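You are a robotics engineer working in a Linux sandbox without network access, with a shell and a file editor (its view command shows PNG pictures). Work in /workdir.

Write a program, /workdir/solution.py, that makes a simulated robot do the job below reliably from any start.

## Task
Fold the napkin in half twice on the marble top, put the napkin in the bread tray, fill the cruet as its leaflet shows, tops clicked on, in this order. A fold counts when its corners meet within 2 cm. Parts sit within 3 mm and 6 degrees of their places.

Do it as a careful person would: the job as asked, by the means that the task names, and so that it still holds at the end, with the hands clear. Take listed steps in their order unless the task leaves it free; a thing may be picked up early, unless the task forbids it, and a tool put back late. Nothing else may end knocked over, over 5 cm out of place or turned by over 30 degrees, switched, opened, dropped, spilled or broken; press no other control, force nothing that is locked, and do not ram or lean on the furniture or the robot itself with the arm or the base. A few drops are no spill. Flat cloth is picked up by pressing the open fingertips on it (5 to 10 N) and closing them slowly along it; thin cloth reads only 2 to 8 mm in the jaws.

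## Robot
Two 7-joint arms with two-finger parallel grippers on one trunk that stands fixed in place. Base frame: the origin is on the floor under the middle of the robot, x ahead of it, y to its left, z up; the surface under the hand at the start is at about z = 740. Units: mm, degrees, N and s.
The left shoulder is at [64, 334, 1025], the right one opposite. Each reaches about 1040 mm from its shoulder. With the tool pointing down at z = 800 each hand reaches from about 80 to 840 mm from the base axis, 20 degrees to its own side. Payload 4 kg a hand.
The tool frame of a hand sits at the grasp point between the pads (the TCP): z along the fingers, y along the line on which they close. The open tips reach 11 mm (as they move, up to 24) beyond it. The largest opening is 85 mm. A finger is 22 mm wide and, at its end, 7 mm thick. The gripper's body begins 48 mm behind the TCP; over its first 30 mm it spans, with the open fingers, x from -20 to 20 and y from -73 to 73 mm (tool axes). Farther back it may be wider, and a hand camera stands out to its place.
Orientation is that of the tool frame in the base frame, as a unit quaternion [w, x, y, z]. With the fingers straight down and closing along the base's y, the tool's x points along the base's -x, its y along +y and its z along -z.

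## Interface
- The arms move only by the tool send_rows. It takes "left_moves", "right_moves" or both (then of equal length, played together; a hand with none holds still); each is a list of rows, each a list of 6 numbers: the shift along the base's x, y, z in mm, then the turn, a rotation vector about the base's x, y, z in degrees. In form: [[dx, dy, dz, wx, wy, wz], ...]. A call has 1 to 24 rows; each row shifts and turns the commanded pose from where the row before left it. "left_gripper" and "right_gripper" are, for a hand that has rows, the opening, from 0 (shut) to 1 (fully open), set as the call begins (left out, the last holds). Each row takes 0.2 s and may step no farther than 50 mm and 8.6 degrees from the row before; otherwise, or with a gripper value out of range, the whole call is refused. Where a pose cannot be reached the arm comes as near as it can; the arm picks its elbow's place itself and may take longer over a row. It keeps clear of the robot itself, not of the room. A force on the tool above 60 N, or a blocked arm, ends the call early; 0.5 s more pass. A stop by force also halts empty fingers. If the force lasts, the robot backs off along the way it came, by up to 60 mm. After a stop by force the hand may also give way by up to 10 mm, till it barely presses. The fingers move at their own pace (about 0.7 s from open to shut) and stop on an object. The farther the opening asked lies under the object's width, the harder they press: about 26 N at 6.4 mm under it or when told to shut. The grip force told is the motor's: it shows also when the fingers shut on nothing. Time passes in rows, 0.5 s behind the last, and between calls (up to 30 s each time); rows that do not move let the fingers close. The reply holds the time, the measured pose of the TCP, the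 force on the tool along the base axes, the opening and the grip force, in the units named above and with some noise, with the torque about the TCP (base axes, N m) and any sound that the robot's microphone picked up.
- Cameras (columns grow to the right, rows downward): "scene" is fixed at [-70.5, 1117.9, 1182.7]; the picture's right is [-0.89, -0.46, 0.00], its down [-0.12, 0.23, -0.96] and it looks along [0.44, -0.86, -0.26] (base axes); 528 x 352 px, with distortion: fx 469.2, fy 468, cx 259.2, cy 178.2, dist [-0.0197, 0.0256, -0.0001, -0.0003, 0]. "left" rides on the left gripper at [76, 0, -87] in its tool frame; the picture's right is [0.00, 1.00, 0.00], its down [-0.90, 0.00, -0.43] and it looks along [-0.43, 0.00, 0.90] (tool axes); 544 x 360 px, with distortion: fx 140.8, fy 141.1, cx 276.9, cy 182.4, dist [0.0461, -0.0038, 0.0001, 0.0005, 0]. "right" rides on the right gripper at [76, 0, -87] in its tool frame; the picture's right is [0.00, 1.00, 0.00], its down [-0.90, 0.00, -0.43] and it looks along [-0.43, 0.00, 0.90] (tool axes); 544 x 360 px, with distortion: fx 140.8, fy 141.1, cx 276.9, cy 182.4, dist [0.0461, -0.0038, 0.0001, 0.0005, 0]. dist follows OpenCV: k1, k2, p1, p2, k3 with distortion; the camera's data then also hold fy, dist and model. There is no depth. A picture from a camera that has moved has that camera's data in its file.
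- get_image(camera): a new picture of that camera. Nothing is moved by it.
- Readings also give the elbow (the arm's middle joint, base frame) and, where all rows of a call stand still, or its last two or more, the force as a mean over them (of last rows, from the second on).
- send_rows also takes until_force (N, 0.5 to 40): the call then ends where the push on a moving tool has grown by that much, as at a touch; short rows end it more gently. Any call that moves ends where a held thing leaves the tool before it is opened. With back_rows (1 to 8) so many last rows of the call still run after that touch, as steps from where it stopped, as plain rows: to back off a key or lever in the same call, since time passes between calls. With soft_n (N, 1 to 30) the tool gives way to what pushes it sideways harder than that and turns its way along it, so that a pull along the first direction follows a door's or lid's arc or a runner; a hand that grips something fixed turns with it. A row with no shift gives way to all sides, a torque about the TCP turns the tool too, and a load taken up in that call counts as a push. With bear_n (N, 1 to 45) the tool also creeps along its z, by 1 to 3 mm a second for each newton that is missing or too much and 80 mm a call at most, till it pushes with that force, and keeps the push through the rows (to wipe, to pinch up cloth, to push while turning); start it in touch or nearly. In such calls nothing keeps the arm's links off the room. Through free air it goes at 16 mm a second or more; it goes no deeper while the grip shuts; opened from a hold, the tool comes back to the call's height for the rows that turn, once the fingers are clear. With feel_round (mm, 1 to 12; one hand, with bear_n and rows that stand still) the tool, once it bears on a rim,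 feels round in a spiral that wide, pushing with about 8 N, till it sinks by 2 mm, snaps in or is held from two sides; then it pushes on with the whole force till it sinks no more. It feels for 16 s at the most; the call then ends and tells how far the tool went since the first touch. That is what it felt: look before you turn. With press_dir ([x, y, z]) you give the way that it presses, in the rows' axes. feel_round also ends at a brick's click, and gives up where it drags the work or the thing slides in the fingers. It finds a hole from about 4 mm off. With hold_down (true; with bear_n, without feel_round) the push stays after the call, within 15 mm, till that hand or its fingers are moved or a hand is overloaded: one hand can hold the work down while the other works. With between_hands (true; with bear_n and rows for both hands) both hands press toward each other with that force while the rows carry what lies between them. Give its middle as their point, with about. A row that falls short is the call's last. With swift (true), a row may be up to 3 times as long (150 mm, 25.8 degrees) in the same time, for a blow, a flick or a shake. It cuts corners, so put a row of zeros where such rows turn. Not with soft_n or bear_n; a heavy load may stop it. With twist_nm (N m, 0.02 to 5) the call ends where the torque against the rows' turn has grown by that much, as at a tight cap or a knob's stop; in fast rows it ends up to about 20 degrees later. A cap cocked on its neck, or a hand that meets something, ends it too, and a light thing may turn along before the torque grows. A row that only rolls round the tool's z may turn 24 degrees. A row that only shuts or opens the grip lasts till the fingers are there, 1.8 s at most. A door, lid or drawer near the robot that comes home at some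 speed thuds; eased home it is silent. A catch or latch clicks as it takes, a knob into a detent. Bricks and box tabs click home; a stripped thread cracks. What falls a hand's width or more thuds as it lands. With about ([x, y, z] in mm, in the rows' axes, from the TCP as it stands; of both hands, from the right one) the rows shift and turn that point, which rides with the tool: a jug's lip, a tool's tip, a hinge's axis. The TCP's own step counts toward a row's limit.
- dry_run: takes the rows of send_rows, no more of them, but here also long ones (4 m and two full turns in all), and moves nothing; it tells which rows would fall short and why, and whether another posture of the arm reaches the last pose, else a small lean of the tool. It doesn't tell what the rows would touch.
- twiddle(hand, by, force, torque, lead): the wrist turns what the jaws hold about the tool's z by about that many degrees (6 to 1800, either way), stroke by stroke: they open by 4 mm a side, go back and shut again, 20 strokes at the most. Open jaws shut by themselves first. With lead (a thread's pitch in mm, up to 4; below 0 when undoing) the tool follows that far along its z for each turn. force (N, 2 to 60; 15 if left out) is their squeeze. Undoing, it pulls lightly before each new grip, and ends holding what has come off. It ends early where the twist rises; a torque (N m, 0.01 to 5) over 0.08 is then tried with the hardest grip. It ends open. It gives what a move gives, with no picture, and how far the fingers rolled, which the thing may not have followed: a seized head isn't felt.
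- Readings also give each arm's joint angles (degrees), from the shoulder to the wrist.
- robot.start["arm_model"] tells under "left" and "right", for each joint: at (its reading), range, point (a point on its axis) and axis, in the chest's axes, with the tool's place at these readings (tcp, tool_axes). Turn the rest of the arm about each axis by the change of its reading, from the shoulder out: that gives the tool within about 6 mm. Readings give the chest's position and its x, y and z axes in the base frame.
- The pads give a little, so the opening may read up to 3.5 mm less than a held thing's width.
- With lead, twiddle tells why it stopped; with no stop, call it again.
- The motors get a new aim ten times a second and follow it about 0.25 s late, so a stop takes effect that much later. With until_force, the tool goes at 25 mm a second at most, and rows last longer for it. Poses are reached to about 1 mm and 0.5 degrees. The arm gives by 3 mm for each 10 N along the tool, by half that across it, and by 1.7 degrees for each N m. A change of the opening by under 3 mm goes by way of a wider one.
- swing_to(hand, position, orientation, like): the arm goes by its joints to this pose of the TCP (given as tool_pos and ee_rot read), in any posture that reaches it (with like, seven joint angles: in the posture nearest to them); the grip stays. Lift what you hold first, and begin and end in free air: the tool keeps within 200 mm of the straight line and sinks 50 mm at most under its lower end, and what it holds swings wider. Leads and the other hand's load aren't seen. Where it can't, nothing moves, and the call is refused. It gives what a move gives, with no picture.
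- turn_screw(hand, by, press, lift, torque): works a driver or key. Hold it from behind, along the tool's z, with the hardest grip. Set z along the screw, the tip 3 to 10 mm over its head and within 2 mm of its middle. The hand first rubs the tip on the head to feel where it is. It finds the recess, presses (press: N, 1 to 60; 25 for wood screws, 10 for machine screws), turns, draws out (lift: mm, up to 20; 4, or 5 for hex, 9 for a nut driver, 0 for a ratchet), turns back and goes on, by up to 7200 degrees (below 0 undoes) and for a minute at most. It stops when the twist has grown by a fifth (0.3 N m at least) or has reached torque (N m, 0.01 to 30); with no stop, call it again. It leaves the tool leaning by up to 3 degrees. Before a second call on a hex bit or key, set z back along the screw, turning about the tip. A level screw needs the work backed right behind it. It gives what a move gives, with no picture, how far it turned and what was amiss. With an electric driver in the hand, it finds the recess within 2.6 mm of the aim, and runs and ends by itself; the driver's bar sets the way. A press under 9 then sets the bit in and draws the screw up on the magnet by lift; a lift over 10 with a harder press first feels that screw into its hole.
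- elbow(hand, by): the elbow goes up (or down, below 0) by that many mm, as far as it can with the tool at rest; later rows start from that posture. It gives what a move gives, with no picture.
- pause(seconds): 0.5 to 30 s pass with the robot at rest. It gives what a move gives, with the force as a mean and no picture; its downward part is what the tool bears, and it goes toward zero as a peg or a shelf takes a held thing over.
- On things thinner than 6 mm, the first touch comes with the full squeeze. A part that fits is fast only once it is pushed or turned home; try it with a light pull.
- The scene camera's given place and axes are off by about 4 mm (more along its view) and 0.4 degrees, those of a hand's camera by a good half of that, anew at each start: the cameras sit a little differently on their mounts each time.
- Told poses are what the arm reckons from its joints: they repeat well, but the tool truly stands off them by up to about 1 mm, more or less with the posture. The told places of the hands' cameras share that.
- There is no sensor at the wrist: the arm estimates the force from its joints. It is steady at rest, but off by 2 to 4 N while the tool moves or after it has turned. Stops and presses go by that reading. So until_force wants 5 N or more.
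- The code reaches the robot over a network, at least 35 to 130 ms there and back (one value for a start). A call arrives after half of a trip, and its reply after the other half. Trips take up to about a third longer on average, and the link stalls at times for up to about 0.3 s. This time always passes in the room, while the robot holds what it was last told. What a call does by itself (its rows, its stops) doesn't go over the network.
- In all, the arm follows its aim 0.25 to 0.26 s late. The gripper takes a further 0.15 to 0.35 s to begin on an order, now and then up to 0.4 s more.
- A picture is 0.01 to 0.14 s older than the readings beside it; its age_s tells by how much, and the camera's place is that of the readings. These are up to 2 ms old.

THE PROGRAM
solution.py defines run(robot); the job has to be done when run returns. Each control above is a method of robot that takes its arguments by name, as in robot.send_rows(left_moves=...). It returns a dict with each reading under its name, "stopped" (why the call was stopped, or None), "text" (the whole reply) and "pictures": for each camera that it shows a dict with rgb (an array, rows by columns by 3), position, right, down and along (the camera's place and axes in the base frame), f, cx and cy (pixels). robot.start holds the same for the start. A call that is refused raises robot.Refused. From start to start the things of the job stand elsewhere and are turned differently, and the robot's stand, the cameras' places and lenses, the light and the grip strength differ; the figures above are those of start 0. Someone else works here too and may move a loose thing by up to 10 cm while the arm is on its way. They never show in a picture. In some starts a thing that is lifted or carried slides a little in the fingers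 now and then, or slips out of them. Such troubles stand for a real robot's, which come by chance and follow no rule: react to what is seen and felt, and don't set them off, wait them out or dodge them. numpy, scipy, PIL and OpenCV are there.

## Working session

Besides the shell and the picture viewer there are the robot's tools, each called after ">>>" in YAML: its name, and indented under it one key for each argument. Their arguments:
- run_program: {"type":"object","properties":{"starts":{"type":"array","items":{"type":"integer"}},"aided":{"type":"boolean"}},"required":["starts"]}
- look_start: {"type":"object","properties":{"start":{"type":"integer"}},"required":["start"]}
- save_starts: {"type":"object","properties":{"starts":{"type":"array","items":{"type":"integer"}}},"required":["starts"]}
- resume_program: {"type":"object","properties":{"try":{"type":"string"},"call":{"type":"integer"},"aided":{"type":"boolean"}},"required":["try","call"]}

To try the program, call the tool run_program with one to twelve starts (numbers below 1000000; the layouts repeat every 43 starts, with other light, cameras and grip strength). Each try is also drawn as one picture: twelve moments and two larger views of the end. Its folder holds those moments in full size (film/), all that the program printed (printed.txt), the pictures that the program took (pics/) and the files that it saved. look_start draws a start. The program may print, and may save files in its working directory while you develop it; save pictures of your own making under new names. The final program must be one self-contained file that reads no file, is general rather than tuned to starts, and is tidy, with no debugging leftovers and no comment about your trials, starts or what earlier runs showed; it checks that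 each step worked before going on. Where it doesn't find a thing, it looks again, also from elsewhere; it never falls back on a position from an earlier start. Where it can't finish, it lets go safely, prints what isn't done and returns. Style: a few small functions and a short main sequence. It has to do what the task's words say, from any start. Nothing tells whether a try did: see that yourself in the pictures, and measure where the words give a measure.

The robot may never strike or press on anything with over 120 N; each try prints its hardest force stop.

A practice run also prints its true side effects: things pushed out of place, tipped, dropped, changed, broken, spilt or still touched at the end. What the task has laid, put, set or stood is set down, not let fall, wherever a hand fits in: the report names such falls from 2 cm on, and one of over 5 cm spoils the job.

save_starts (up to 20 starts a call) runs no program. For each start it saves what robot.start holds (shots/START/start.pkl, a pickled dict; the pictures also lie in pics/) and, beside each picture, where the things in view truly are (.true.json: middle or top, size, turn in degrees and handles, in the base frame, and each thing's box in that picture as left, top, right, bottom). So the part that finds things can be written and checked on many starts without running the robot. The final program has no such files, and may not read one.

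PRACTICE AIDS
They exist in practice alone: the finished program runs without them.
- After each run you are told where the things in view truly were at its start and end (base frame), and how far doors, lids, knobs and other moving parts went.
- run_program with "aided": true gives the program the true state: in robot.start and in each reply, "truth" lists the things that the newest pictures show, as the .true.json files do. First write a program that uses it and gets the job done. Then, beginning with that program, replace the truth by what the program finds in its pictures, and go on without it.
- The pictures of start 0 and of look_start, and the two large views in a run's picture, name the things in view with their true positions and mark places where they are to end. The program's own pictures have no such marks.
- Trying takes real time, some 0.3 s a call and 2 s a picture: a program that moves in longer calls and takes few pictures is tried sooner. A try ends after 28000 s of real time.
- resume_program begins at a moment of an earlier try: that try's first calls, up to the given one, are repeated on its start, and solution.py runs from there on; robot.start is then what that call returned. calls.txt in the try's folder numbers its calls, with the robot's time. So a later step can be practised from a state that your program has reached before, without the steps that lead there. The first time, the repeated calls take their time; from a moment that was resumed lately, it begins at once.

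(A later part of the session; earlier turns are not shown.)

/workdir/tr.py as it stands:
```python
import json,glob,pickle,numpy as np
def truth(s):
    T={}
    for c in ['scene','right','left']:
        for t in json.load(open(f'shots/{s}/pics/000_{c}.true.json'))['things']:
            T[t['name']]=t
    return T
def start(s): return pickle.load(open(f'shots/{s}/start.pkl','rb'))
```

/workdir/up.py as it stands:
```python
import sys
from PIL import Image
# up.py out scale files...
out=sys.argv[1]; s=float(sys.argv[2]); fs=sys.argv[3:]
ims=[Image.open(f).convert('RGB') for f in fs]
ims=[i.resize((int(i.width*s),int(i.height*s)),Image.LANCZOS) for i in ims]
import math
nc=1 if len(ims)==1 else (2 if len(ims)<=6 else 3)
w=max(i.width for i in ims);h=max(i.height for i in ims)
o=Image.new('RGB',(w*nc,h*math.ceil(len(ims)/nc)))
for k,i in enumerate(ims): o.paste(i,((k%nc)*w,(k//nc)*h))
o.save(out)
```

View /workdir/v/a.png

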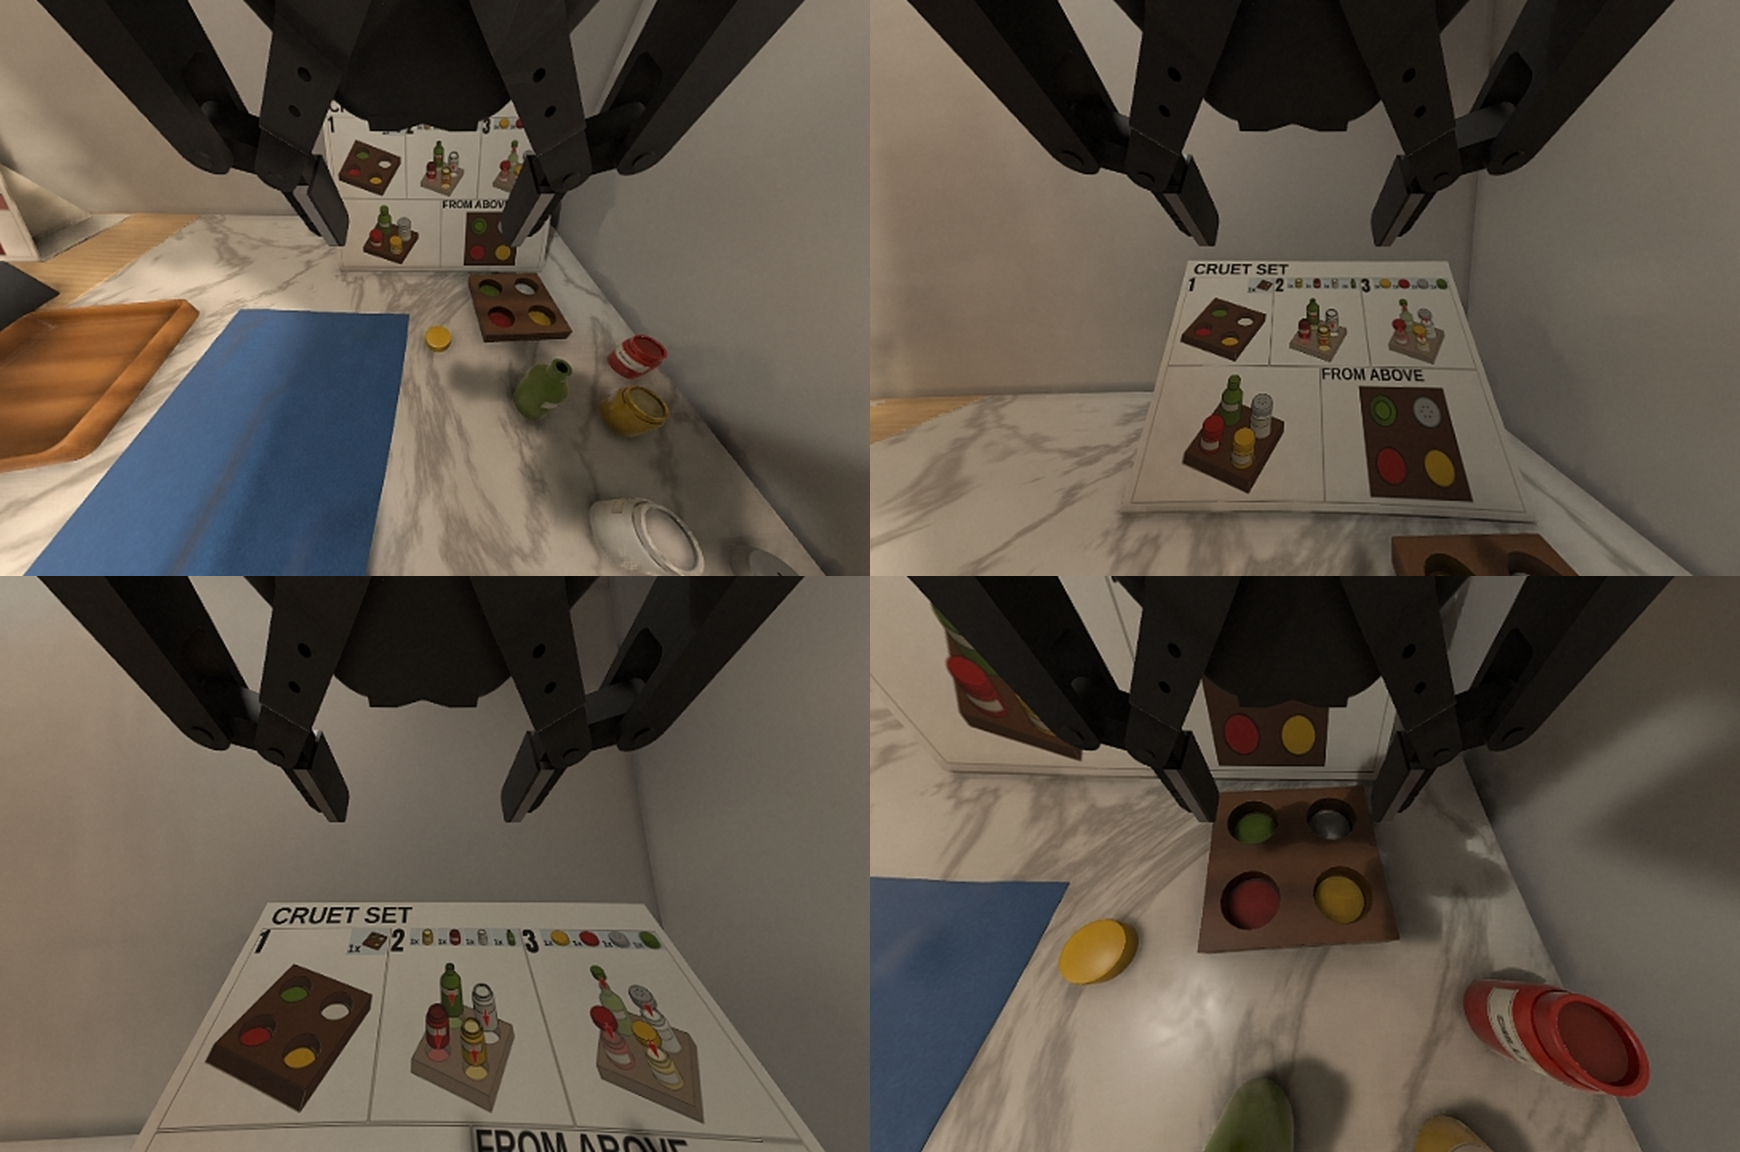

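View /workdir/v/b.png

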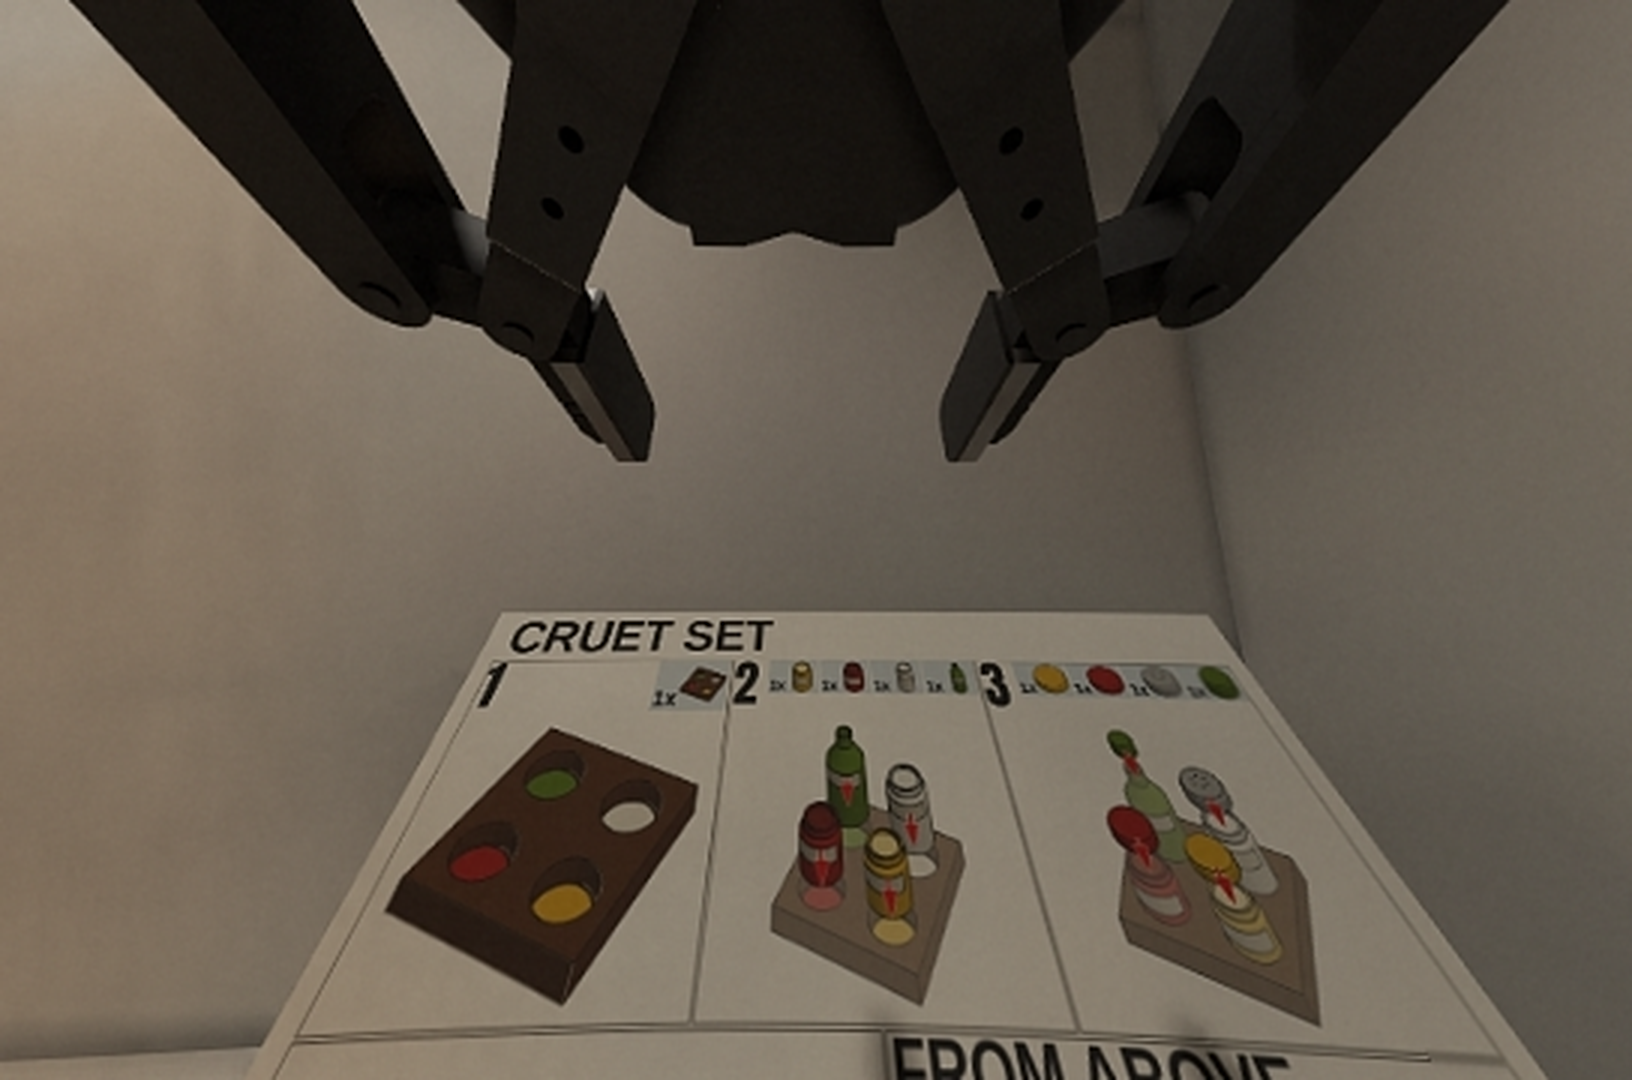

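```bash
cd /workdir; python3 -c "
from tr import *
for s in list(range(46))+[86,87]:
    T=truth(s);d=start(s)
    print(s,T['marble top']['top'][:2],'L',np.round(d['left_tool_pos']).astype(int),np.round(d['left_joint angles']).astype(int),'R',np.round(d['right_tool_pos']).astype(int),np.round(d['right_joint angles']).astype(int),np.round(d['right_elbow']).astype(int),d['right_ee_rot'], T.get('cruet leaflet',{}).get('centre'),T.get('cruet leaflet',{}).get('yaw'),T.get('cruet leaflet',{}).get('size'))
for s in range(8):
    d=start(s)
    print({c:(p['f'],p['cx'],p['cy'],p['rgb'].shape,list(p['dist'])) for c,p in d['pictures'].items() if c!='scene'})
"; python3 up.py v/c.png 1 shots/{1,2,3,5,8,15,19,21,23,43,86,41}/pics/000_right.png
```

```text
0 [693.0, -65.0] L [ 376   20 1010] [ 49  20   7  89  -3  71 138] R [ 427 -336 1086] [118 -35  81  92  34  93 143] [ 181 -531 1375] [0.001, 0.0, 1.0, 0.0] None None None
1 [743.0, -15.0] L [ 526  134 1031] [  7  31 -28  72  14  81 146] R [ 460 -288 1058] [-43  35 -84  88  35  88 139] [ 225 -498 1374] [0.001, 0.0, 1.0, 0.0] None None None
2 [743.0, -115.0] L [538  79 999] [ 12  37 -29  68  17  80 140] R [ 475 -422 1055] [  32   25   67   87  -23   83 -144] [ 219 -243 1405] [0.001, -0.001, 1.0, -0.001] None None None
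3 [593.0, -65.0] L [ 544    5 1071] [ 27  41 -18  44  11  96 141] R [ 304 -346 1016] [-100  -28  -62  117  -25   78 -133] [  88 -129 1393] [0.001, -0.001, 1.0, 0.002] None None None
4 [643.0, -15.0] L [535  96 984] [ 11  36 -28  72  17  76 142] R [ 440 -320 1054] [-51  37 -92  92  37  89 139] [ 206 -532 1364] [0.001, 0.0, 1.0, 0.0] None None None
5 [593.0, -65.0] L [ 375  -14 1029] [ 45  23  -4  81   2  76 131] R [ 460 -438 1088] [  33   24   73   84  -23   89 -140] [ 213 -244 1408] [0.002, 0.002, 1.0, 0.002] None None None
6 [593.0, -15.0] L [ 542   23 1061] [ 28  38 -11  50   7  93 144] R [ 432 -411 1051] [  33   14   58   95  -12   77 -153] [ 156 -278 1431] [-0.001, 0.0, 1.0, -0.001] [812.0, -202.0, 873.0] -91.0 [420.0, 193.0, 265.0]
7 [593.0, -115.0] L [ 376  -12 1018] [ 34  24 -21  82   9  75 125] R [ 468 -418 1063] [  27   20   56   87  -16   82 -150] [ 194 -270 1419] [0.0, 0.0, 1.0, -0.001] [807.0, -314.0, 873.0] -91.0 [420.0, 193.0, 265.0]
8 [743.0, -65.0] L [537  84 988] [ 13  36 -27  70  16  77 141] R [ 491 -390 1015] [  40   36   81   91  -36   84 -136] [ 262 -178 1362] [0.001, -0.001, 1.0, -0.001] None None None
9 [693.0, -65.0] L [ 376   14 1031] [ 42  20  -4  85   2  75 134] R [ 464 -412 1042] [  33   22   64   91  -20   79 -147] [ 202 -249 1413] [-0.002, -0.003, 1.0, -0.001] None None None
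10 [593.0, -115.0] L [ 373  -46 1054] [ 54  25   7  73  -3  82 132] R [ 422 -430 1091] [  21   10   45   90   -7   83 -156] [ 135 -309 1438] [0.0, 0.0, 1.0, 0.0] None None None
11 [643.0, -15.0] L [ 457   55 1006] [ 22  27 -20  80   9  74 137] R [ 334 -316 1008] [-106  -34  -69  114  -32   81 -134] [ 115  -97 1371] [0.0, -0.001, 1.0, 0.0] None None None
12 [643.0, -15.0] L [537  82 983] [ 14  36 -25  70  15  76 142] R [ 418 -347 1085] [114 -33  81  94  32  92 146] [ 161 -528 1382] [0.001, -0.001, 1.0, 0.0] None None None
13 [643.0, -15.0] L [ 457   46 1005] [ 23  28 -20  79   9  74 137] R [ 466 -419 1084] [  28   19   58   84  -16   85 -150] [ 191 -268 1420] [0.001, 0.0, 1.0, 0.0] None None None
14 [742.0, -15.0] L [532 114 984] [  8  35 -30  75  17  75 142] R [ 480 -403 1015] [  26   22   51   92  -18   74 -152] [ 211 -266 1412] [0.0, -0.001, 1.0, 0.0] None None None
15 [742.0, -15.0] L [ 538   73 1076] [ 18  35 -22  55  13  92 144] R [ 495 -386  993] [  27   26   52   93  -21   72 -152] [ 228 -251 1402] [0.0, 0.0, 1.0, 0.0] None None None
16 [643.0, -15.0] L [ 539   65 1068] [ 16  36 -29  55  17  92 141] R [ 454 -299 1037] [-46  38 -87  92  38  87 136] [ 231 -520 1360] [0.0, 0.0, 1.0, 0.0] None None None
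17 [593.0, -65.0] L [ 539   68 1075] [ 18  35 -24  54  14  93 143] R [ 419 -467 1078] [  20   12   51   91  -10   82 -148] [ 153 -306 1435] [0.0, 0.0, 1.0, 0.0] None None None
18 [593.0, -65.0] L [ 543   23 1098] [ 30  39  -6  41   4 100 146] R [ 441 -374 1118] [  43   14   65   84  -13   90 -158] [ 148 -262 1431] [0.0, 0.0, 1.0, 0.0] None None None
19 [743.0, -15.0] L [ 376    9 1003] [ 45  22   0  88   0  71 135] R [ 499 -419 1013] [  26   28   57   88  -24   77 -146] [ 244 -252 1395] [-0.001, -0.001, 1.0, 0.0] None None None
20 [743.0, -15.0] L [459  32 990] [ 27  29 -16  79   8  72 137] R [ 490 -391  990] [  27   25   52   94  -21   71 -151] [ 228 -252 1403] [0.0, 0.0, 1.0, 0.0] None None None
21 [543.0, -15.0] L [ 454   76 1046] [ 19  24 -22  78   9  80 140] R [ 516 -376 1062] [  32   28   62   80  -25   87 -151] [ 238 -231 1393] [0.001, -0.001, 1.0, 0.0] [754.0, -205.0, 873.0] -93.0 [420.0, 193.0, 265.0]
22 [743.0, -15.0] L [ 530  118 1006] [  6  34 -33  73  18  78 142] R [ 534 -330  999] [-36  39 -66  82  36  81 150] [ 267 -491 1354] [0.001, 0.0, 1.0, 0.0] None None None
23 [743.0, -15.0] L [ 451   88 1052] [ 17  23 -22  79   9  80 141] R [ 522 -348 1021] [-41  39 -71  82  37  85 150] [ 251 -508 1355] [0.001, -0.001, 1.0, 0.0] None None None
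24 [593.0, -15.0] L [526 136 990] [  5  32 -29  77  16  74 145] R [ 504 -374 1032] [  30   25   55   86  -21   79 -154] [ 223 -244 1403] [0.001, 0.0, 1.0, 0.0] [820.0, -116.0, 873.0] -89.0 [420.0, 193.0, 265.0]
25 [593.0, -15.0] L [ 377   12 1003] [ 43  21  -3  88   1  71 134] R [ 412 -355 1089] [112 -33  79  94  32  92 146] [ 154 -534 1381] [0.001, 0.001, 1.0, 0.001] None None None
26 [543.0, -65.0] L [ 373  -50 1009] [ 39  28 -18  78   9  75 122] R [ 265 -376  986] [ -93  -22  -56  126  -19   68 -133] [  61 -167 1413] [0.0, 0.0, 1.0, -0.001] None None None
27 [643.0, -15.0] L [534  99 988] [ 10  36 -30  72  17  76 141] R [ 438 -322 1085] [-52  33 -89  88  33  92 144] [ 188 -512 1383] [0.0, 0.0, 1.0, 0.0] None None None
28 [643.0, -65.0] L [ 374   37 1018] [ 38  18  -7  90   2  72 135] R [ 468 -394  983] [  40   33   78   99  -34   76 -135] [ 247 -185 1373] [0.001, -0.002, 1.0, 0.001] None None None
29 [643.0, -15.0] L [ 375   36 1030] [ 36  18 -10  88   3  74 134] R [ 540 -422 1023] [  26   37   69   79  -35   87 -140] [ 298 -223 1355] [0.0, -0.001, 1.0, 0.0] None None None
30 [643.0, -15.0] L [ 453   82 1036] [ 18  24 -22  80   9  78 140] R [ 317 -334 1043] [-101  -30  -62  111  -26   84 -135] [  91 -117 1386] [-0.001, -0.001, 1.0, 0.0] None None None
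31 [693.0, -65.0] L [ 541   55 1065] [ 20  36 -21  54  12  92 143] R [ 462 -446 1091] [  31   24   72   83  -23   89 -140] [ 218 -247 1406] [0.001, 0.0, 1.0, 0.0] None None None
32 [593.0, -15.0] L [ 541   51 1085] [ 21  37 -21  50  12  95 143] R [ 319 -331 1032] [-102  -30  -64  113  -27   82 -135] [  95 -115 1385] [0.0, -0.001, 1.0, 0.0] [807.0, -126.0, 873.0] -91.0 [420.0, 193.0, 265.0]
33 [593.0, -15.0] L [ 453   80 1068] [ 18  23 -22  75   8  84 140] R [ 443 -313 1089] [-50  31 -86  86  31  91 145] [ 190 -500 1387] [0.0, -0.001, 1.0, 0.0] None None None
34 [693.0, -65.0] L [458  35 980] [ 26  30 -16  81   8  71 137] R [ 493 -462 1090] [  22   27   64   76  -24   91 -140] [ 247 -265 1397] [0.001, -0.001, 1.0, -0.001] None None None
35 [743.0, -15.0] L [ 529  125 1007] [  4  34 -36  74  19  79 142] R [ 476 -409 1045] [  28   22   57   89  -18   79 -150] [ 204 -261 1414] [0.001, 0.0, 1.0, 0.0] None None None
36 [693.0, -15.0] L [ 375   37 1049] [ 39  17  -5  85   2  77 136] R [ 535 -391 1028] [  25   30   54   80  -24   82 -151] [ 260 -245 1385] [0.001, -0.001, 1.0, 0.0] None None None
37 [743.0, -15.0] L [ 375   26 1028] [ 40  19  -5  87   2  74 135] R [ 523 -424  995] [  21   31   53   86  -25   76 -146] [ 267 -257 1384] [0.0, 0.0, 1.0, -0.001] None None None
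38 [693.0, -65.0] L [ 539   71 1043] [ 13  37 -31  60  18  87 140] R [ 478 -406 1020] [  26   22   52   92  -18   75 -151] [ 209 -266 1413] [0.001, 0.0, 1.0, 0.0] None None None
39 [643.0, -65.0] L [ 452   82 1041] [ 18  24 -22  79   9  79 140] R [ 439 -319 1061] [-51  36 -91  91  36  90 140] [ 203 -526 1369] [0.0, 0.0, 1.0, 0.0] None None None
40 [743.0, -15.0] L [535  95 983] [ 12  35 -26  72  15  76 142] R [ 494 -397 1015] [  37   34   77   90  -34   82 -138] [ 260 -193 1369] [0.0, -0.001, 1.0, 0.0] None None None
41 [593.0, -115.0] L [ 373  -49 1031] [ 53  26   4  76  -2  78 131] R [ 336 -501 1042] [ -13    3   20  104   -1   73 -146] [  82 -341 1445] [0.0, 0.001, 1.0, 0.0] None None None
42 [643.0, -15.0] L [ 452   84 1062] [ 17  23 -23  77   9  82 140] R [ 568 -396 1008] [  21   35   52   75  -27   82 -151] [ 294 -249 1365] [-0.001, -0.001, 1.0, -0.001] [854.0, -242.0, 873.0] -92.0 [420.0, 193.0, 265.0]
43 [693.0, -65.0] L [ 375   24 1045] [ 39  19  -7  84   2  77 134] R [ 313 -337 1001] [-103  -30  -66  118  -28   76 -133] [  99 -119 1387] [0.001, -0.001, 1.0, 0.0] None None None
44 [743.0, -15.0] L [ 446  110 1075] [ 11  21 -28  78   9  83 142] R [ 556 -354 1002] [  29   35   56   80  -29   80 -153] [ 277 -219 1368] [0.001, -0.001, 1.0, 0.0] None None None
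45 [743.0, -115.0] L [ 542   37 1079] [ 24  38 -17  48  11  95 143] R [ 474 -410 1034] [  39   33   83   91  -33   85 -134] [ 251 -190 1373] [0.001, -0.001, 1.0, 0.0] None None None
86 [693.0, -65.0] L [ 373   46 1058] [ 24  18 -25  85   8  79 131] R [ 458 -428 1020] [  26   21   56   95  -18   74 -147] [ 201 -269 1417] [0.0, -0.001, 1.0, 0.001] None None None
87 [743.0, -15.0] L [ 448  104 1035] [ 13  22 -25  83   9  77 141] R [ 460 -289 1080] [-42  32 -81  84  31  90 143] [ 212 -483 1387] [0.0, 0.0, 1.0, 0.0] None None None
{'right': (140.8, 276.9, 182.4, (360, 544, 3), [np.float64(0.0461), np.float64(-0.0038), np.float64(0.0001), np.float64(0.0005), np.float64(0.0)]), 'left': (140.8, 276.9, 182.4, (360, 544, 3), [np.float64(0.0461), np.float64(-0.0038), np.float64(0.0001), np.float64(0.0005), np.float64(0.0)])}
{'right': (140.8, 276.9, 182.4, (360, 544, 3), [np.float64(0.0461), np.float64(-0.0038), np.float64(0.0001), np.float64(0.0005), np.float64(0.0)]), 'left': (140.8, 276.9, 182.4, (360, 544, 3), [np.float64(0.0461), np.float64(-0.0038), np.float64(0.0001), np.float64(0.0005), np.float64(0.0)])}
{'right': (140.8, 276.9, 182.4, (360, 544, 3), [np.float64(0.0461), np.float64(-0.0038), np.float64(0.0001), np.float64(0.0005), np.float64(0.0)]), 'left': (140.8, 276.9, 182.4, (360, 544, 3), [np.float64(0.0461), np.float64(-0.0038), np.float64(0.0001), np.float64(0.0005), np.float64(0.0)])}
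{'right': (140.8, 276.9, 182.4, (360, 544, 3), [np.float64(0.0461), np.float64(-0.0038), np.float64(0.0001), np.float64(0.0005), np.float64(0.0)]), 'left': (140.8, 276.9, 182.4, (360, 544, 3), [np.float64(0.0461), np.float64(-0.0038), np.float64(0.0001), np.float64(0.0005), np.float64(0.0)])}
{'right': (140.8, 276.9, 182.4, (360, 544, 3), [np.float64(0.0461), np.float64(-0.0038), np.float64(0.0001), np.float64(0.0005), np.float64(0.0)]), 'left': (140.8, 276.9, 182.4, (360, 544, 3), [np.float64(0.0461), np.float64(-0.0038), np.float64(0.0001), np.float64(0.0005), np.float64(0.0)])}
{'right': (140.8, 276.9, 182.4, (360, 544, 3), [np.float64(0.0461), np.float64(-0.0038), np.float64(0.0001), np.float64(0.0005), np.float64(0.0)]), 'left': (140.8, 276.9, 182.4, (360, 544, 3), [np.float64(0.0461), np.float64(-0.0038), np.float64(0.0001), np.float64(0.0005), np.float64(0.0)])}
{'right': (140.8, 276.9, 182.4, (360, 544, 3), [np.float64(0.0461), np.float64(-0.0038), np.float64(0.0001), np.float64(0.0005), np.float64(0.0)]), 'left': (140.8, 276.9, 182.4, (360, 544, 3), [np.float64(0.0461), np.float64(-0.0038), np.float64(0.0001), np.float64(0.0005), np.float64(0.0)])}
{'right': (140.8, 276.9, 182.4, (360, 544, 3), [np.float64(0.0461), np.float64(-0.0038), np.float64(0.0001), np.float64(0.0005), np.float64(0.0)]), 'left': (140.8, 276.9, 182.4, (360, 544, 3), [np.float64(0.0461), np.float64(-0.0038), np.float64(0.0001), np.float64(0.0005), np.float64(0.0)])}
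```

View /workdir/v/c.png

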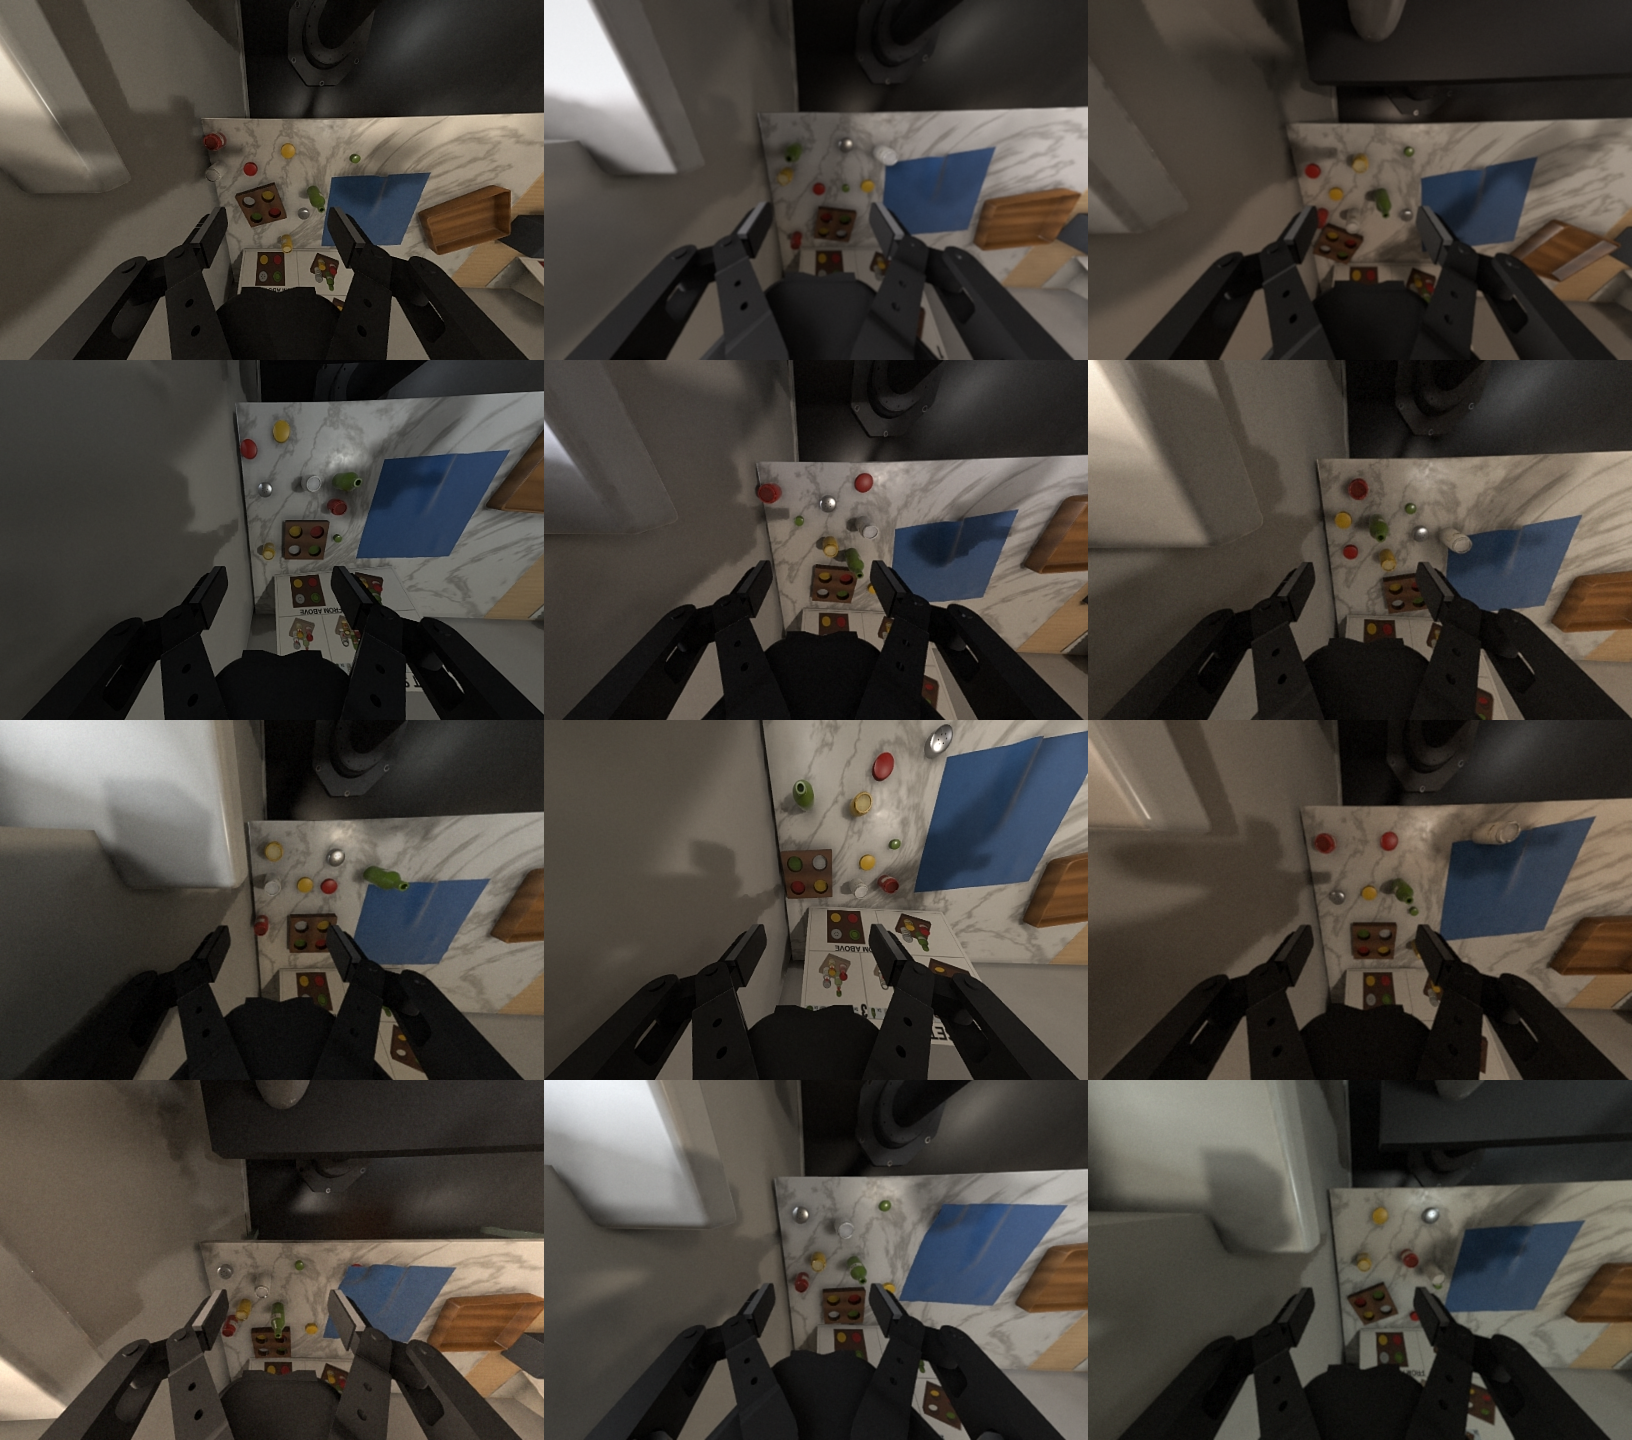

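```bash
cd /workdir; cat > dev/base.py <<'E'
import numpy as np, cv2, pickle, time
from scipy.spatial.transform import Rotation as Rot
np.set_printoptions(precision=1,suppress=True,linewidth=200)
DOWN = Rot.from_quat([0,1,0,0])
UP=np.array([0,0,1.])
def down(yaw=0,pitch=0): return Rot.from_euler('z',yaw,degrees=True)*Rot.from_euler('y',pitch,degrees=True)*DOWN
def rv(v): return Rot.from_rotvec(np.array(v,float),degrees=True)
class Arm:
    def __init__(s,start,h):
        m=start['arm_model'][h]; c=np.array(start['chest position'])
        s.q0=np.array(m['at']); s.pt=np.array(m['point'])+c; s.ax=np.array(m['axis']); s.ax/=np.linalg.norm(s.ax,axis=1)[:,None]
        s.tcp=np.array(m['tcp'])+c; s.R=Rot.from_matrix(np.array(m['tool_axes']).T).as_matrix(); s.rng=np.array(m['range'])
    def fk(s,q):
        R=np.eye(3);t=np.zeros(3);P=[];A=[]
        for p,a,d in zip(s.pt,s.ax,np.radians(q-s.q0)):
            P.append(R@p+t);A.append(R@a)
            Q=cv2.Rodrigues(a*d)[0]; t=t+R@(p-Q@p); R=R@Q
        return R@s.tcp+t,R@s.R,np.array(P),np.array(A)
    def ik(s,p,R,j3=0):
        sh=s.pt[1]; sg=s.ax[0][2]
        az=np.degrees(np.arctan2(p[1]-sh[1],p[0]-sh[0]))
        best=None
        for q7 in (-120,0,120):
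            q=np.array([sg*az,35,j3,80,0,65,q7],float)
            for i in range(60):
                t,Q,P,A=s.fk(q)
                e=np.r_[(p-t)/300,Rot.from_matrix(R.as_matrix()@Q.T).as_rotvec()]
                if np.linalg.norm(e)<1e-3: break
                J=np.vstack([np.cross(A,t-P).T/300,A.T]); J[:,2]=0
                dq=J.T@np.linalg.solve(J@J.T+1e-3*np.eye(6),e); q+=np.degrees(dq)*min(1,0.4/np.abs(dq).max())
            q=(q+180)%360-180
            if np.linalg.norm(e)<1e-3 and q[3]>0: return q
        return None
def project(c,P):
    P=np.asarray(P,float)-c['position']; z=P@c['along']; x=P@c['right']/z; y=P@c['down']/z
    k1,k2,p1,p2,k3=c['dist']; r=x*x+y*y; g=1+r*(k1+r*(k2+r*k3))
    return np.stack([c['f']*(x*g+2*p1*x*y+p2*(r+2*x*x))+c['cx'],c['fy']*(y*g+p1*(r+2*y*y)+2*p2*x*y)+c['cy']],-1)
def rays(c,uv):
    K=np.array([[c['f'],0,c['cx']],[0,c['fy'],c['cy']],[0,0,1]])
    n=cv2.undistortPointsIter(np.array(uv,float).reshape(-1,1,2),K,np.array(c['dist'],float),None,None,(3,50,1e-6))[:,0]
    return n[:,:1]*c['right']+n[:,1:]*c['down']+c['along']
def onplane(c,uv,z):
    d=rays(c,uv); return c['position']+d*((z-c['position'][2])/d[:,2])[:,None]
class Bot:
    def __init__(s,robot):
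        s.r=robot; s.last=robot.start; s.n=0; s.T={}
        s.arm={h:Arm(robot.start,h) for h in ('left','right')} if 'arm_model' in robot.start else {}
        s.cmd={h:(s.pos(h),s.rot(h)) for h in ('left','right')}
        s.note(robot.start)
    def note(s,r):
        for t in r.get('truth') or []: s.T[t['name']]=t
    def pos(s,h): return np.array(s.last[h+'_tool_pos'],float)
    def rot(s,h):
        w,x,y,z=s.last[h+'_ee_rot']; return Rot.from_quat([x,y,z,w])
    def sync(s,*hs):
        for h in hs: s.cmd[h]=(s.pos(h),s.rot(h))
    def call(s,name,**k):
        r=getattr(s.r,name)(**k)
        if 'left_tool_pos' in r: s.last=r
        s.note(r)
        if r['stopped']: print('STOP',r['stopped'])
        for l in r['text'].split('\n'):
            if not l.startswith(('left','right','clock','chest','truth')): print('   TXT',l[:300])
        return r
    def path(s,paths,grip=None,**k):
        """paths: {hand:[(p,R),...]} one row each"""
        n=len(next(iter(paths.values())))
        for i in range(0,n,24):
            a={}
            for h,P in paths.items():
                rows=[];p0,R0=s.cmd[h]
                for p,R in P[i:i+24]:
                    rows.append([float(x) for x in np.r_[p-p0,(R*R0.inv()).as_rotvec(degrees=True)]]);p0,R0=p,R
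                a[h+'_moves']=rows; s.cmd[h]=(p0,R0)
                if grip is not None: a[h+'_gripper']=float(grip)
            r=s.call('send_rows',**a,**k)
            if r['stopped'] or 'bear_n' in k or 'soft_n' in k: s.sync(*paths)
            if r['stopped']: break
        return r
    def move(s,goals,grip=None,step=40,n=1,**k):
        D={}
        for h,(p,R) in goals.items():
            p0,R0=s.cmd[h]; D[h]=(np.array(p,float)-p0,((R if R is not None else R0)*R0.inv()).as_rotvec(degrees=True))
            n=max(n,int(np.ceil(max(np.linalg.norm(D[h][0])/step,np.linalg.norm(D[h][1])/8))))
        return s.path({h:[(s.cmd[h][0]+d*(i+1)/n,rv(w*(i+1)/n)*s.cmd[h][1]) for i in range(n)] for h,(d,w) in D.items()},grip,**k)
    def go(s,h,p,R=None,**k): return s.move({h:(p,R)},**k)
    def by(s,hs,d,**k): return s.move({h:(s.cmd[h][0]+d,None) for h in hs},**k)
    def swing(s,h,p,R,like=None):
        x,y,z,w=R.as_quat(); p=np.array(p,float)
        if like is None: like=s.arm[h].ik(p,R)
        r=s.call('swing_to',hand=h,position=[float(v) for v in p],orientation=[float(v) for v in (w,x,y,z)],like=[float(v) for v in like])
        s.sync(h); return r
    def pic(s,c,name=None):
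        r=s.r.get_image(camera=c); p=r['pictures'][c]; s.note(r)
        s.n+=1
        pickle.dump((p,r.get('truth'),{k:v for k,v in s.last.items() if k!='pictures'}),open(f'p{s.n:03d}_{name or c}.pkl','wb'))
        return p
    def show(s,h,tag=''):
        l=s.last; print(tag,l['clock'],h,l[h+'_tool_pos'],'F',l[h+'_contact_force'],'gap',l[h+'_finger_gap'],l[h+'_grasp_force'],'J',np.round(l[h+'_joint angles']),'E',l[h+'_elbow'])
E
cat > t1.py <<'E'
import sys; sys.path.insert(0,'dev')
from base import *; from tr import *
d=start(0); c=d['pictures']['right']
print(onplane(c,np.array([[731,100],[745,330],[618,338],[700,790]])/3-1/3,0)); print(onplane(c,np.array([[618,338],[700,790]])/3-1/3,740))
for s in [0,1,2,3,41]:
    d=start(s)
    for h,p,yaw in [('right',[450,-280,1020],-90),('left',[450,200,1020],90)]:
        a=Arm(d,h); q=a.ik(np.array(p,float),down(yaw)); q0=np.array(d[h+'_joint angles']); print(s,h,q0,q)
        for t in np.linspace(0,1,6):
            tcp,R,P,A=a.fk(q0+(q-q0)*t); print('    ',tcp,P[3],P[5],R[:,2]*10)
E
python3 t1.py
```

```text
[[ -71.9 -536.7    0. ]
 [ 322.  -548.7    0. ]
 [ 342.7 -859.7    0. ]
 [2015.6 -882.3    0. ]]
[[ 348.1 -529.   740. ]
 [ 965.  -537.3  740. ]]
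0 right [118.3 -34.6  80.9  92.5  34.2  93.  142.7] [ 7.1 13.3  0.  96.2 -0.  70.5 82.9]
     [ 427.4 -336.4 1085.9] [ 180.5 -530.7 1374.9] [ 427.  -336.6 1395.4] [  0.   0. -10.]
     [ 406.6 -334.8 1146.9] [  87.4 -500.8 1408.7] [ 352.7 -337.5 1451.7] [ 1.7  0.1 -9.8]
     [ 397.1 -312.7 1168.5] [  37.5 -435.3 1431.8] [ 317.8 -297.2 1467.3] [ 2.6 -0.5 -9.7]
     [ 407.8 -287.9 1146.5] [  40.6 -365.  1443.9] [ 335.  -254.7 1445.5] [ 2.4 -1.1 -9.7]
     [ 430.2 -276.7 1090.2] [  88.2 -320.7 1444.7] [ 389.2 -244.3 1395.2] [ 1.3 -1.1 -9.9]
     [ 450. -280. 1020.] [ 156.8 -323.4 1434.5] [ 450.1 -280.2 1329.5] [  0.   0. -10.]
0 left [ 49.4  19.9   7.2  89.   -2.6  71.2 138.2] [18.2 15.6  0.  93.1 -0.  71.3 71.8]
     [ 375.6   20.6 1009.6] [ 158.   224.2 1420.3] [ 375.6   21.  1319.1] [  0.  -0. -10.]
     [ 397.6   54.4 1011.7] [ 164.5  239.6 1422.5] [ 397.9   55.  1321.2] [ -0.  -0. -10.]
     [ 416.1   89.5 1013.8] [ 168.8  255.2 1424.6] [ 416.6   90.3 1323.3] [ -0.  -0. -10.]
     [ 431.   125.8 1015.9] [ 170.9  270.5 1426.6] [ 431.5  126.5 1325.4] [ -0.  -0. -10.]
     [ 442.3  162.7 1017.9] [ 171.1  285.5 1428.5] [ 442.6  163.3 1327.4] [ -0.  -0. -10.]
     [ 450.  200. 1020.] [ 169.3  299.7 1430.3] [ 450.1  200.3 1329.5] [  0.  -0. -10.]
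1 right [-42.8  34.8 -83.5  87.8  34.6  88.1 139.4] [ 7.1 13.3  0.  96.2  0.  70.5 82.9]
     [ 460.  -289.1 1057.7] [ 224.9 -497.8 1373.9] [ 460.  -289.1 1367.2] [  0.  -0. -10.]
     [ 447.9 -276.7 1025. ] [ 230.2 -450.9 1390.3] [ 474.7 -261.6 1332.9] [ -0.9  -0.5 -10. ]
     [ 439.4 -272.  1006. ] [ 224.2 -407.6 1404.5] [ 479.4 -248.7 1312. ] [-1.3 -0.8 -9.9]
     [ 436.8 -272.   999.6] [ 208.4 -370.6 1416.5] [ 476.3 -248.7 1305.7] [-1.3 -0.8 -9.9]
     [ 440.6 -274.8 1004.7] [ 185.  -342.1 1426.4] [ 466.4 -259.6 1312.7] [ -0.8  -0.5 -10. ]
     [ 450. -280. 1020.] [ 156.7 -323.5 1434.3] [ 450.  -280.1 1329.5] [  0.   0. -10.]
1 left [  6.8  30.6 -27.9  71.8  14.   80.9 146.5] [18.2 15.6  0.  93.1 -0.  71.3 71.8]
     [ 526.1  134.  1030.7] [ 270.8  310.9 1388.5] [ 526.2  134.  1340.2] [ -0.   0. -10.]
     [ 510.6  145.7 1026.9] [ 251.3  305.2 1398.8] [ 511.5  140.2 1336.3] [ -0.    0.2 -10. ]
     [ 495.4  158.7 1024.1] [ 231.2  301.2 1408.1] [ 496.8  150.4 1333.5] [ -0.    0.3 -10. ]
     [ 480.3  172.4 1022.2] [ 210.7  298.9 1416.4] [ 481.8  164.2 1331.6] [ -0.    0.3 -10. ]
     [ 465.2  186.4 1020.9] [ 190.   298.4 1423.8] [ 466.3  181.  1330.4] [ -0.    0.2 -10. ]
     [ 450.  200. 1020.] [ 169.2  299.6 1430. ] [ 450.   200.3 1329.5] [  0.  -0. -10.]
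2 right [  31.8   24.6   67.1   87.3  -22.8   83.  -143.7] [ 7.1 13.3  0.  96.2  0.  70.5 82.9]
     [ 474.8 -421.7 1055.5] [ 218.3 -242.8 1404.9] [ 473.7 -421.7 1365. ] [  0.  -0. -10.]
     [ 470.4 -397.4 1034.8] [ 210.5 -262.7 1412. ] [ 482.9 -404.2 1344. ] [ -0.4   0.2 -10. ]
     [ 465.6 -370.5 1021.7] [ 200.2 -281.  1418.6] [ 485.3 -379.8 1330.4] [ -0.6   0.3 -10. ]
     [ 460.7 -341.8 1015.4] [ 187.5 -297.4 1424.5] [ 480.8 -349.9 1324.1] [ -0.7   0.3 -10. ]
     [ 455.6 -311.6 1015.2] [ 172.9 -311.6 1429.7] [ 469.1 -316.2 1324.3] [ -0.4   0.1 -10. ]
     [ 450. -280. 1020.] [ 156.7 -323.4 1434.3] [ 449.9 -280.2 1329.5] [  0.   0. -10.]
2 left [ 12.4  36.7 -29.4  68.   17.4  79.5 140. ] [18.2 15.6  0.  93.  -0.  71.3 71.8]
     [537.5  79.1 999. ] [ 304.5  282.6 1364. ] [ 537.6   79.  1308.5] [  0.   0. -10.]
     [ 521.3  102.9 1002.5] [ 279.   283.2 1381.1] [ 521.3   95.1 1311.9] [  0.    0.3 -10. ]
     [ 504.7  127.8 1006.6] [ 252.5  285.2 1396.3] [ 505.   116.  1315.9] [ -0.    0.4 -10. ]
     [ 487.4  152.9 1011.2] [ 225.3  288.6 1409.5] [ 488.1  140.9 1320.4] [ -0.    0.4 -10. ]
     [ 469.1  177.2 1015.8] [ 197.5  293.4 1420.8] [ 470.   169.2 1325.2] [ -0.    0.3 -10. ]
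     [ 450.  200. 1020.] [ 169.3  299.7 1430. ] [ 450.   200.2 1329.5] [  0.  -0. -10.]
3 right [-100.3  -28.1  -62.4  117.   -25.4   78.2 -133.4] [ 7.1 13.3  0.  96.2  0.  70.5 82.9]
     [ 303.6 -346.2 1016.4] [  87.5 -128.5 1393.3] [ 303.2 -347.1 1325.9] [  0.   0. -10.]
     [ 319.1 -340.6 1058.3] [  23.8 -187.  1419. ] [ 286.6 -351.3 1365.9] [ 1.   0.3 -9.9]
     [ 341.2 -339.2 1079.2] [   6.8 -259.5 1436.3] [ 297.4 -367.7 1384.3] [ 1.4  0.9 -9.9]
     [ 373.6 -333.4 1076.8] [  34.8 -319.3 1444.8] [ 338.3 -372.7 1381.7] [ 1.1  1.3 -9.9]
     [ 412.4 -314.8 1054.2] [  92.9 -344.2 1444.1] [ 396.4 -346.3 1361.6] [ 0.5  1.  -9.9]
     [ 450. -280. 1020.] [ 156.7 -323.4 1434.3] [ 450.  -280.2 1329.5] [  0.   0. -10.]
3 left [ 27.4  41.  -17.5  43.7  11.4  96.5 140.6] [18.2 15.6  0.  93.  -0.  71.3 71.8]
     [ 542.9    4.8 1071. ] [ 306.2  208.6 1343.6] [ 543.2    5.3 1380.5] [ -0.  -0. -10.]
     [ 533.9   40.1 1065.1] [ 283.8  229.  1366.5] [ 531.7   35.6 1374.5] [  0.1   0.1 -10. ]
     [ 520.7   78.9 1056.7] [ 258.7  248.5 1386.6] [ 517.8   71.7 1366.1] [  0.1   0.2 -10. ]
     [ 502.7  119.8 1046.4] [ 231.   267.  1404.1] [ 500.4  112.3 1355.8] [  0.1   0.2 -10. ]
     [ 479.2  160.8 1034.1] [ 201.1  284.1 1418.5] [ 478.2  155.8 1343.5] [  0.    0.2 -10. ]
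     [ 450.  200. 1020.] [ 169.2  299.6 1430. ] [ 450.1  200.4 1329.5] [  0.  -0. -10.]
41 right [ -12.9    2.9   20.3  104.4   -1.1   72.8 -146.5] [ 7.1 13.3  0.  96.1 -0.  70.6 82.9]
     [ 336.3 -500.8 1042.7] [  81.5 -340.6 1444.8] [ 335.7 -501.  1352.2] [  0.  -0. -10.]
     [ 369.6 -467.4 1039.4] [  96.8 -341.3 1443.7] [ 370.2 -464.5 1348.9] [ -0.   -0.1 -10. ]
     [ 398.6 -427.8 1035.3] [ 112.3 -339.8 1442.1] [ 399.4 -423.4 1344.8] [ -0.   -0.1 -10. ]
     [ 422.3 -382.8 1030.6] [ 127.5 -336.3 1440. ] [ 422.8 -378.4 1340.1] [ -0.   -0.2 -10. ]
     [ 439.7 -333.2 1025.5] [ 142.4 -330.8 1437.3] [ 439.8 -330.3 1334.9] [ -0.   -0.1 -10. ]
     [ 450. -280. 1020.] [ 156.6 -323.2 1434.2] [ 450.1 -280.2 1329.5] [  0.   0. -10.]
41 left [ 52.8  25.8   4.1  75.9  -1.8  78.4 131.2] [18.3 15.6  0.  93.  -0.  71.4 71.8]
     [ 373.1  -48.4 1030.2] [ 175.1  187.2 1403.3] [ 373.2  -48.5 1339.7] [ -0.   0. -10.]
     [ 402.5   -0.4 1029. ] [ 182.   211.9 1409.6] [ 403.    -0.1 1338.5] [ -0.  -0. -10.]
     [ 424.8   49.4 1027.4] [ 184.5  236.2 1415.4] [ 425.5   50.  1336.9] [ -0.  -0. -10.]
     [ 440.   100.1 1025.3] [ 183.   259.3 1420.7] [ 440.6  100.8 1334.8] [ -0.  -0. -10.]
     [ 448.3  150.6 1022.9] [ 177.8  280.7 1425.6] [ 448.7  151.2 1332.4] [ -0.  -0. -10.]
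     [ 450.  200. 1020.] [ 169.2  299.8 1429.9] [ 450.   200.2 1329.5] [  0.  -0. -10.]
```

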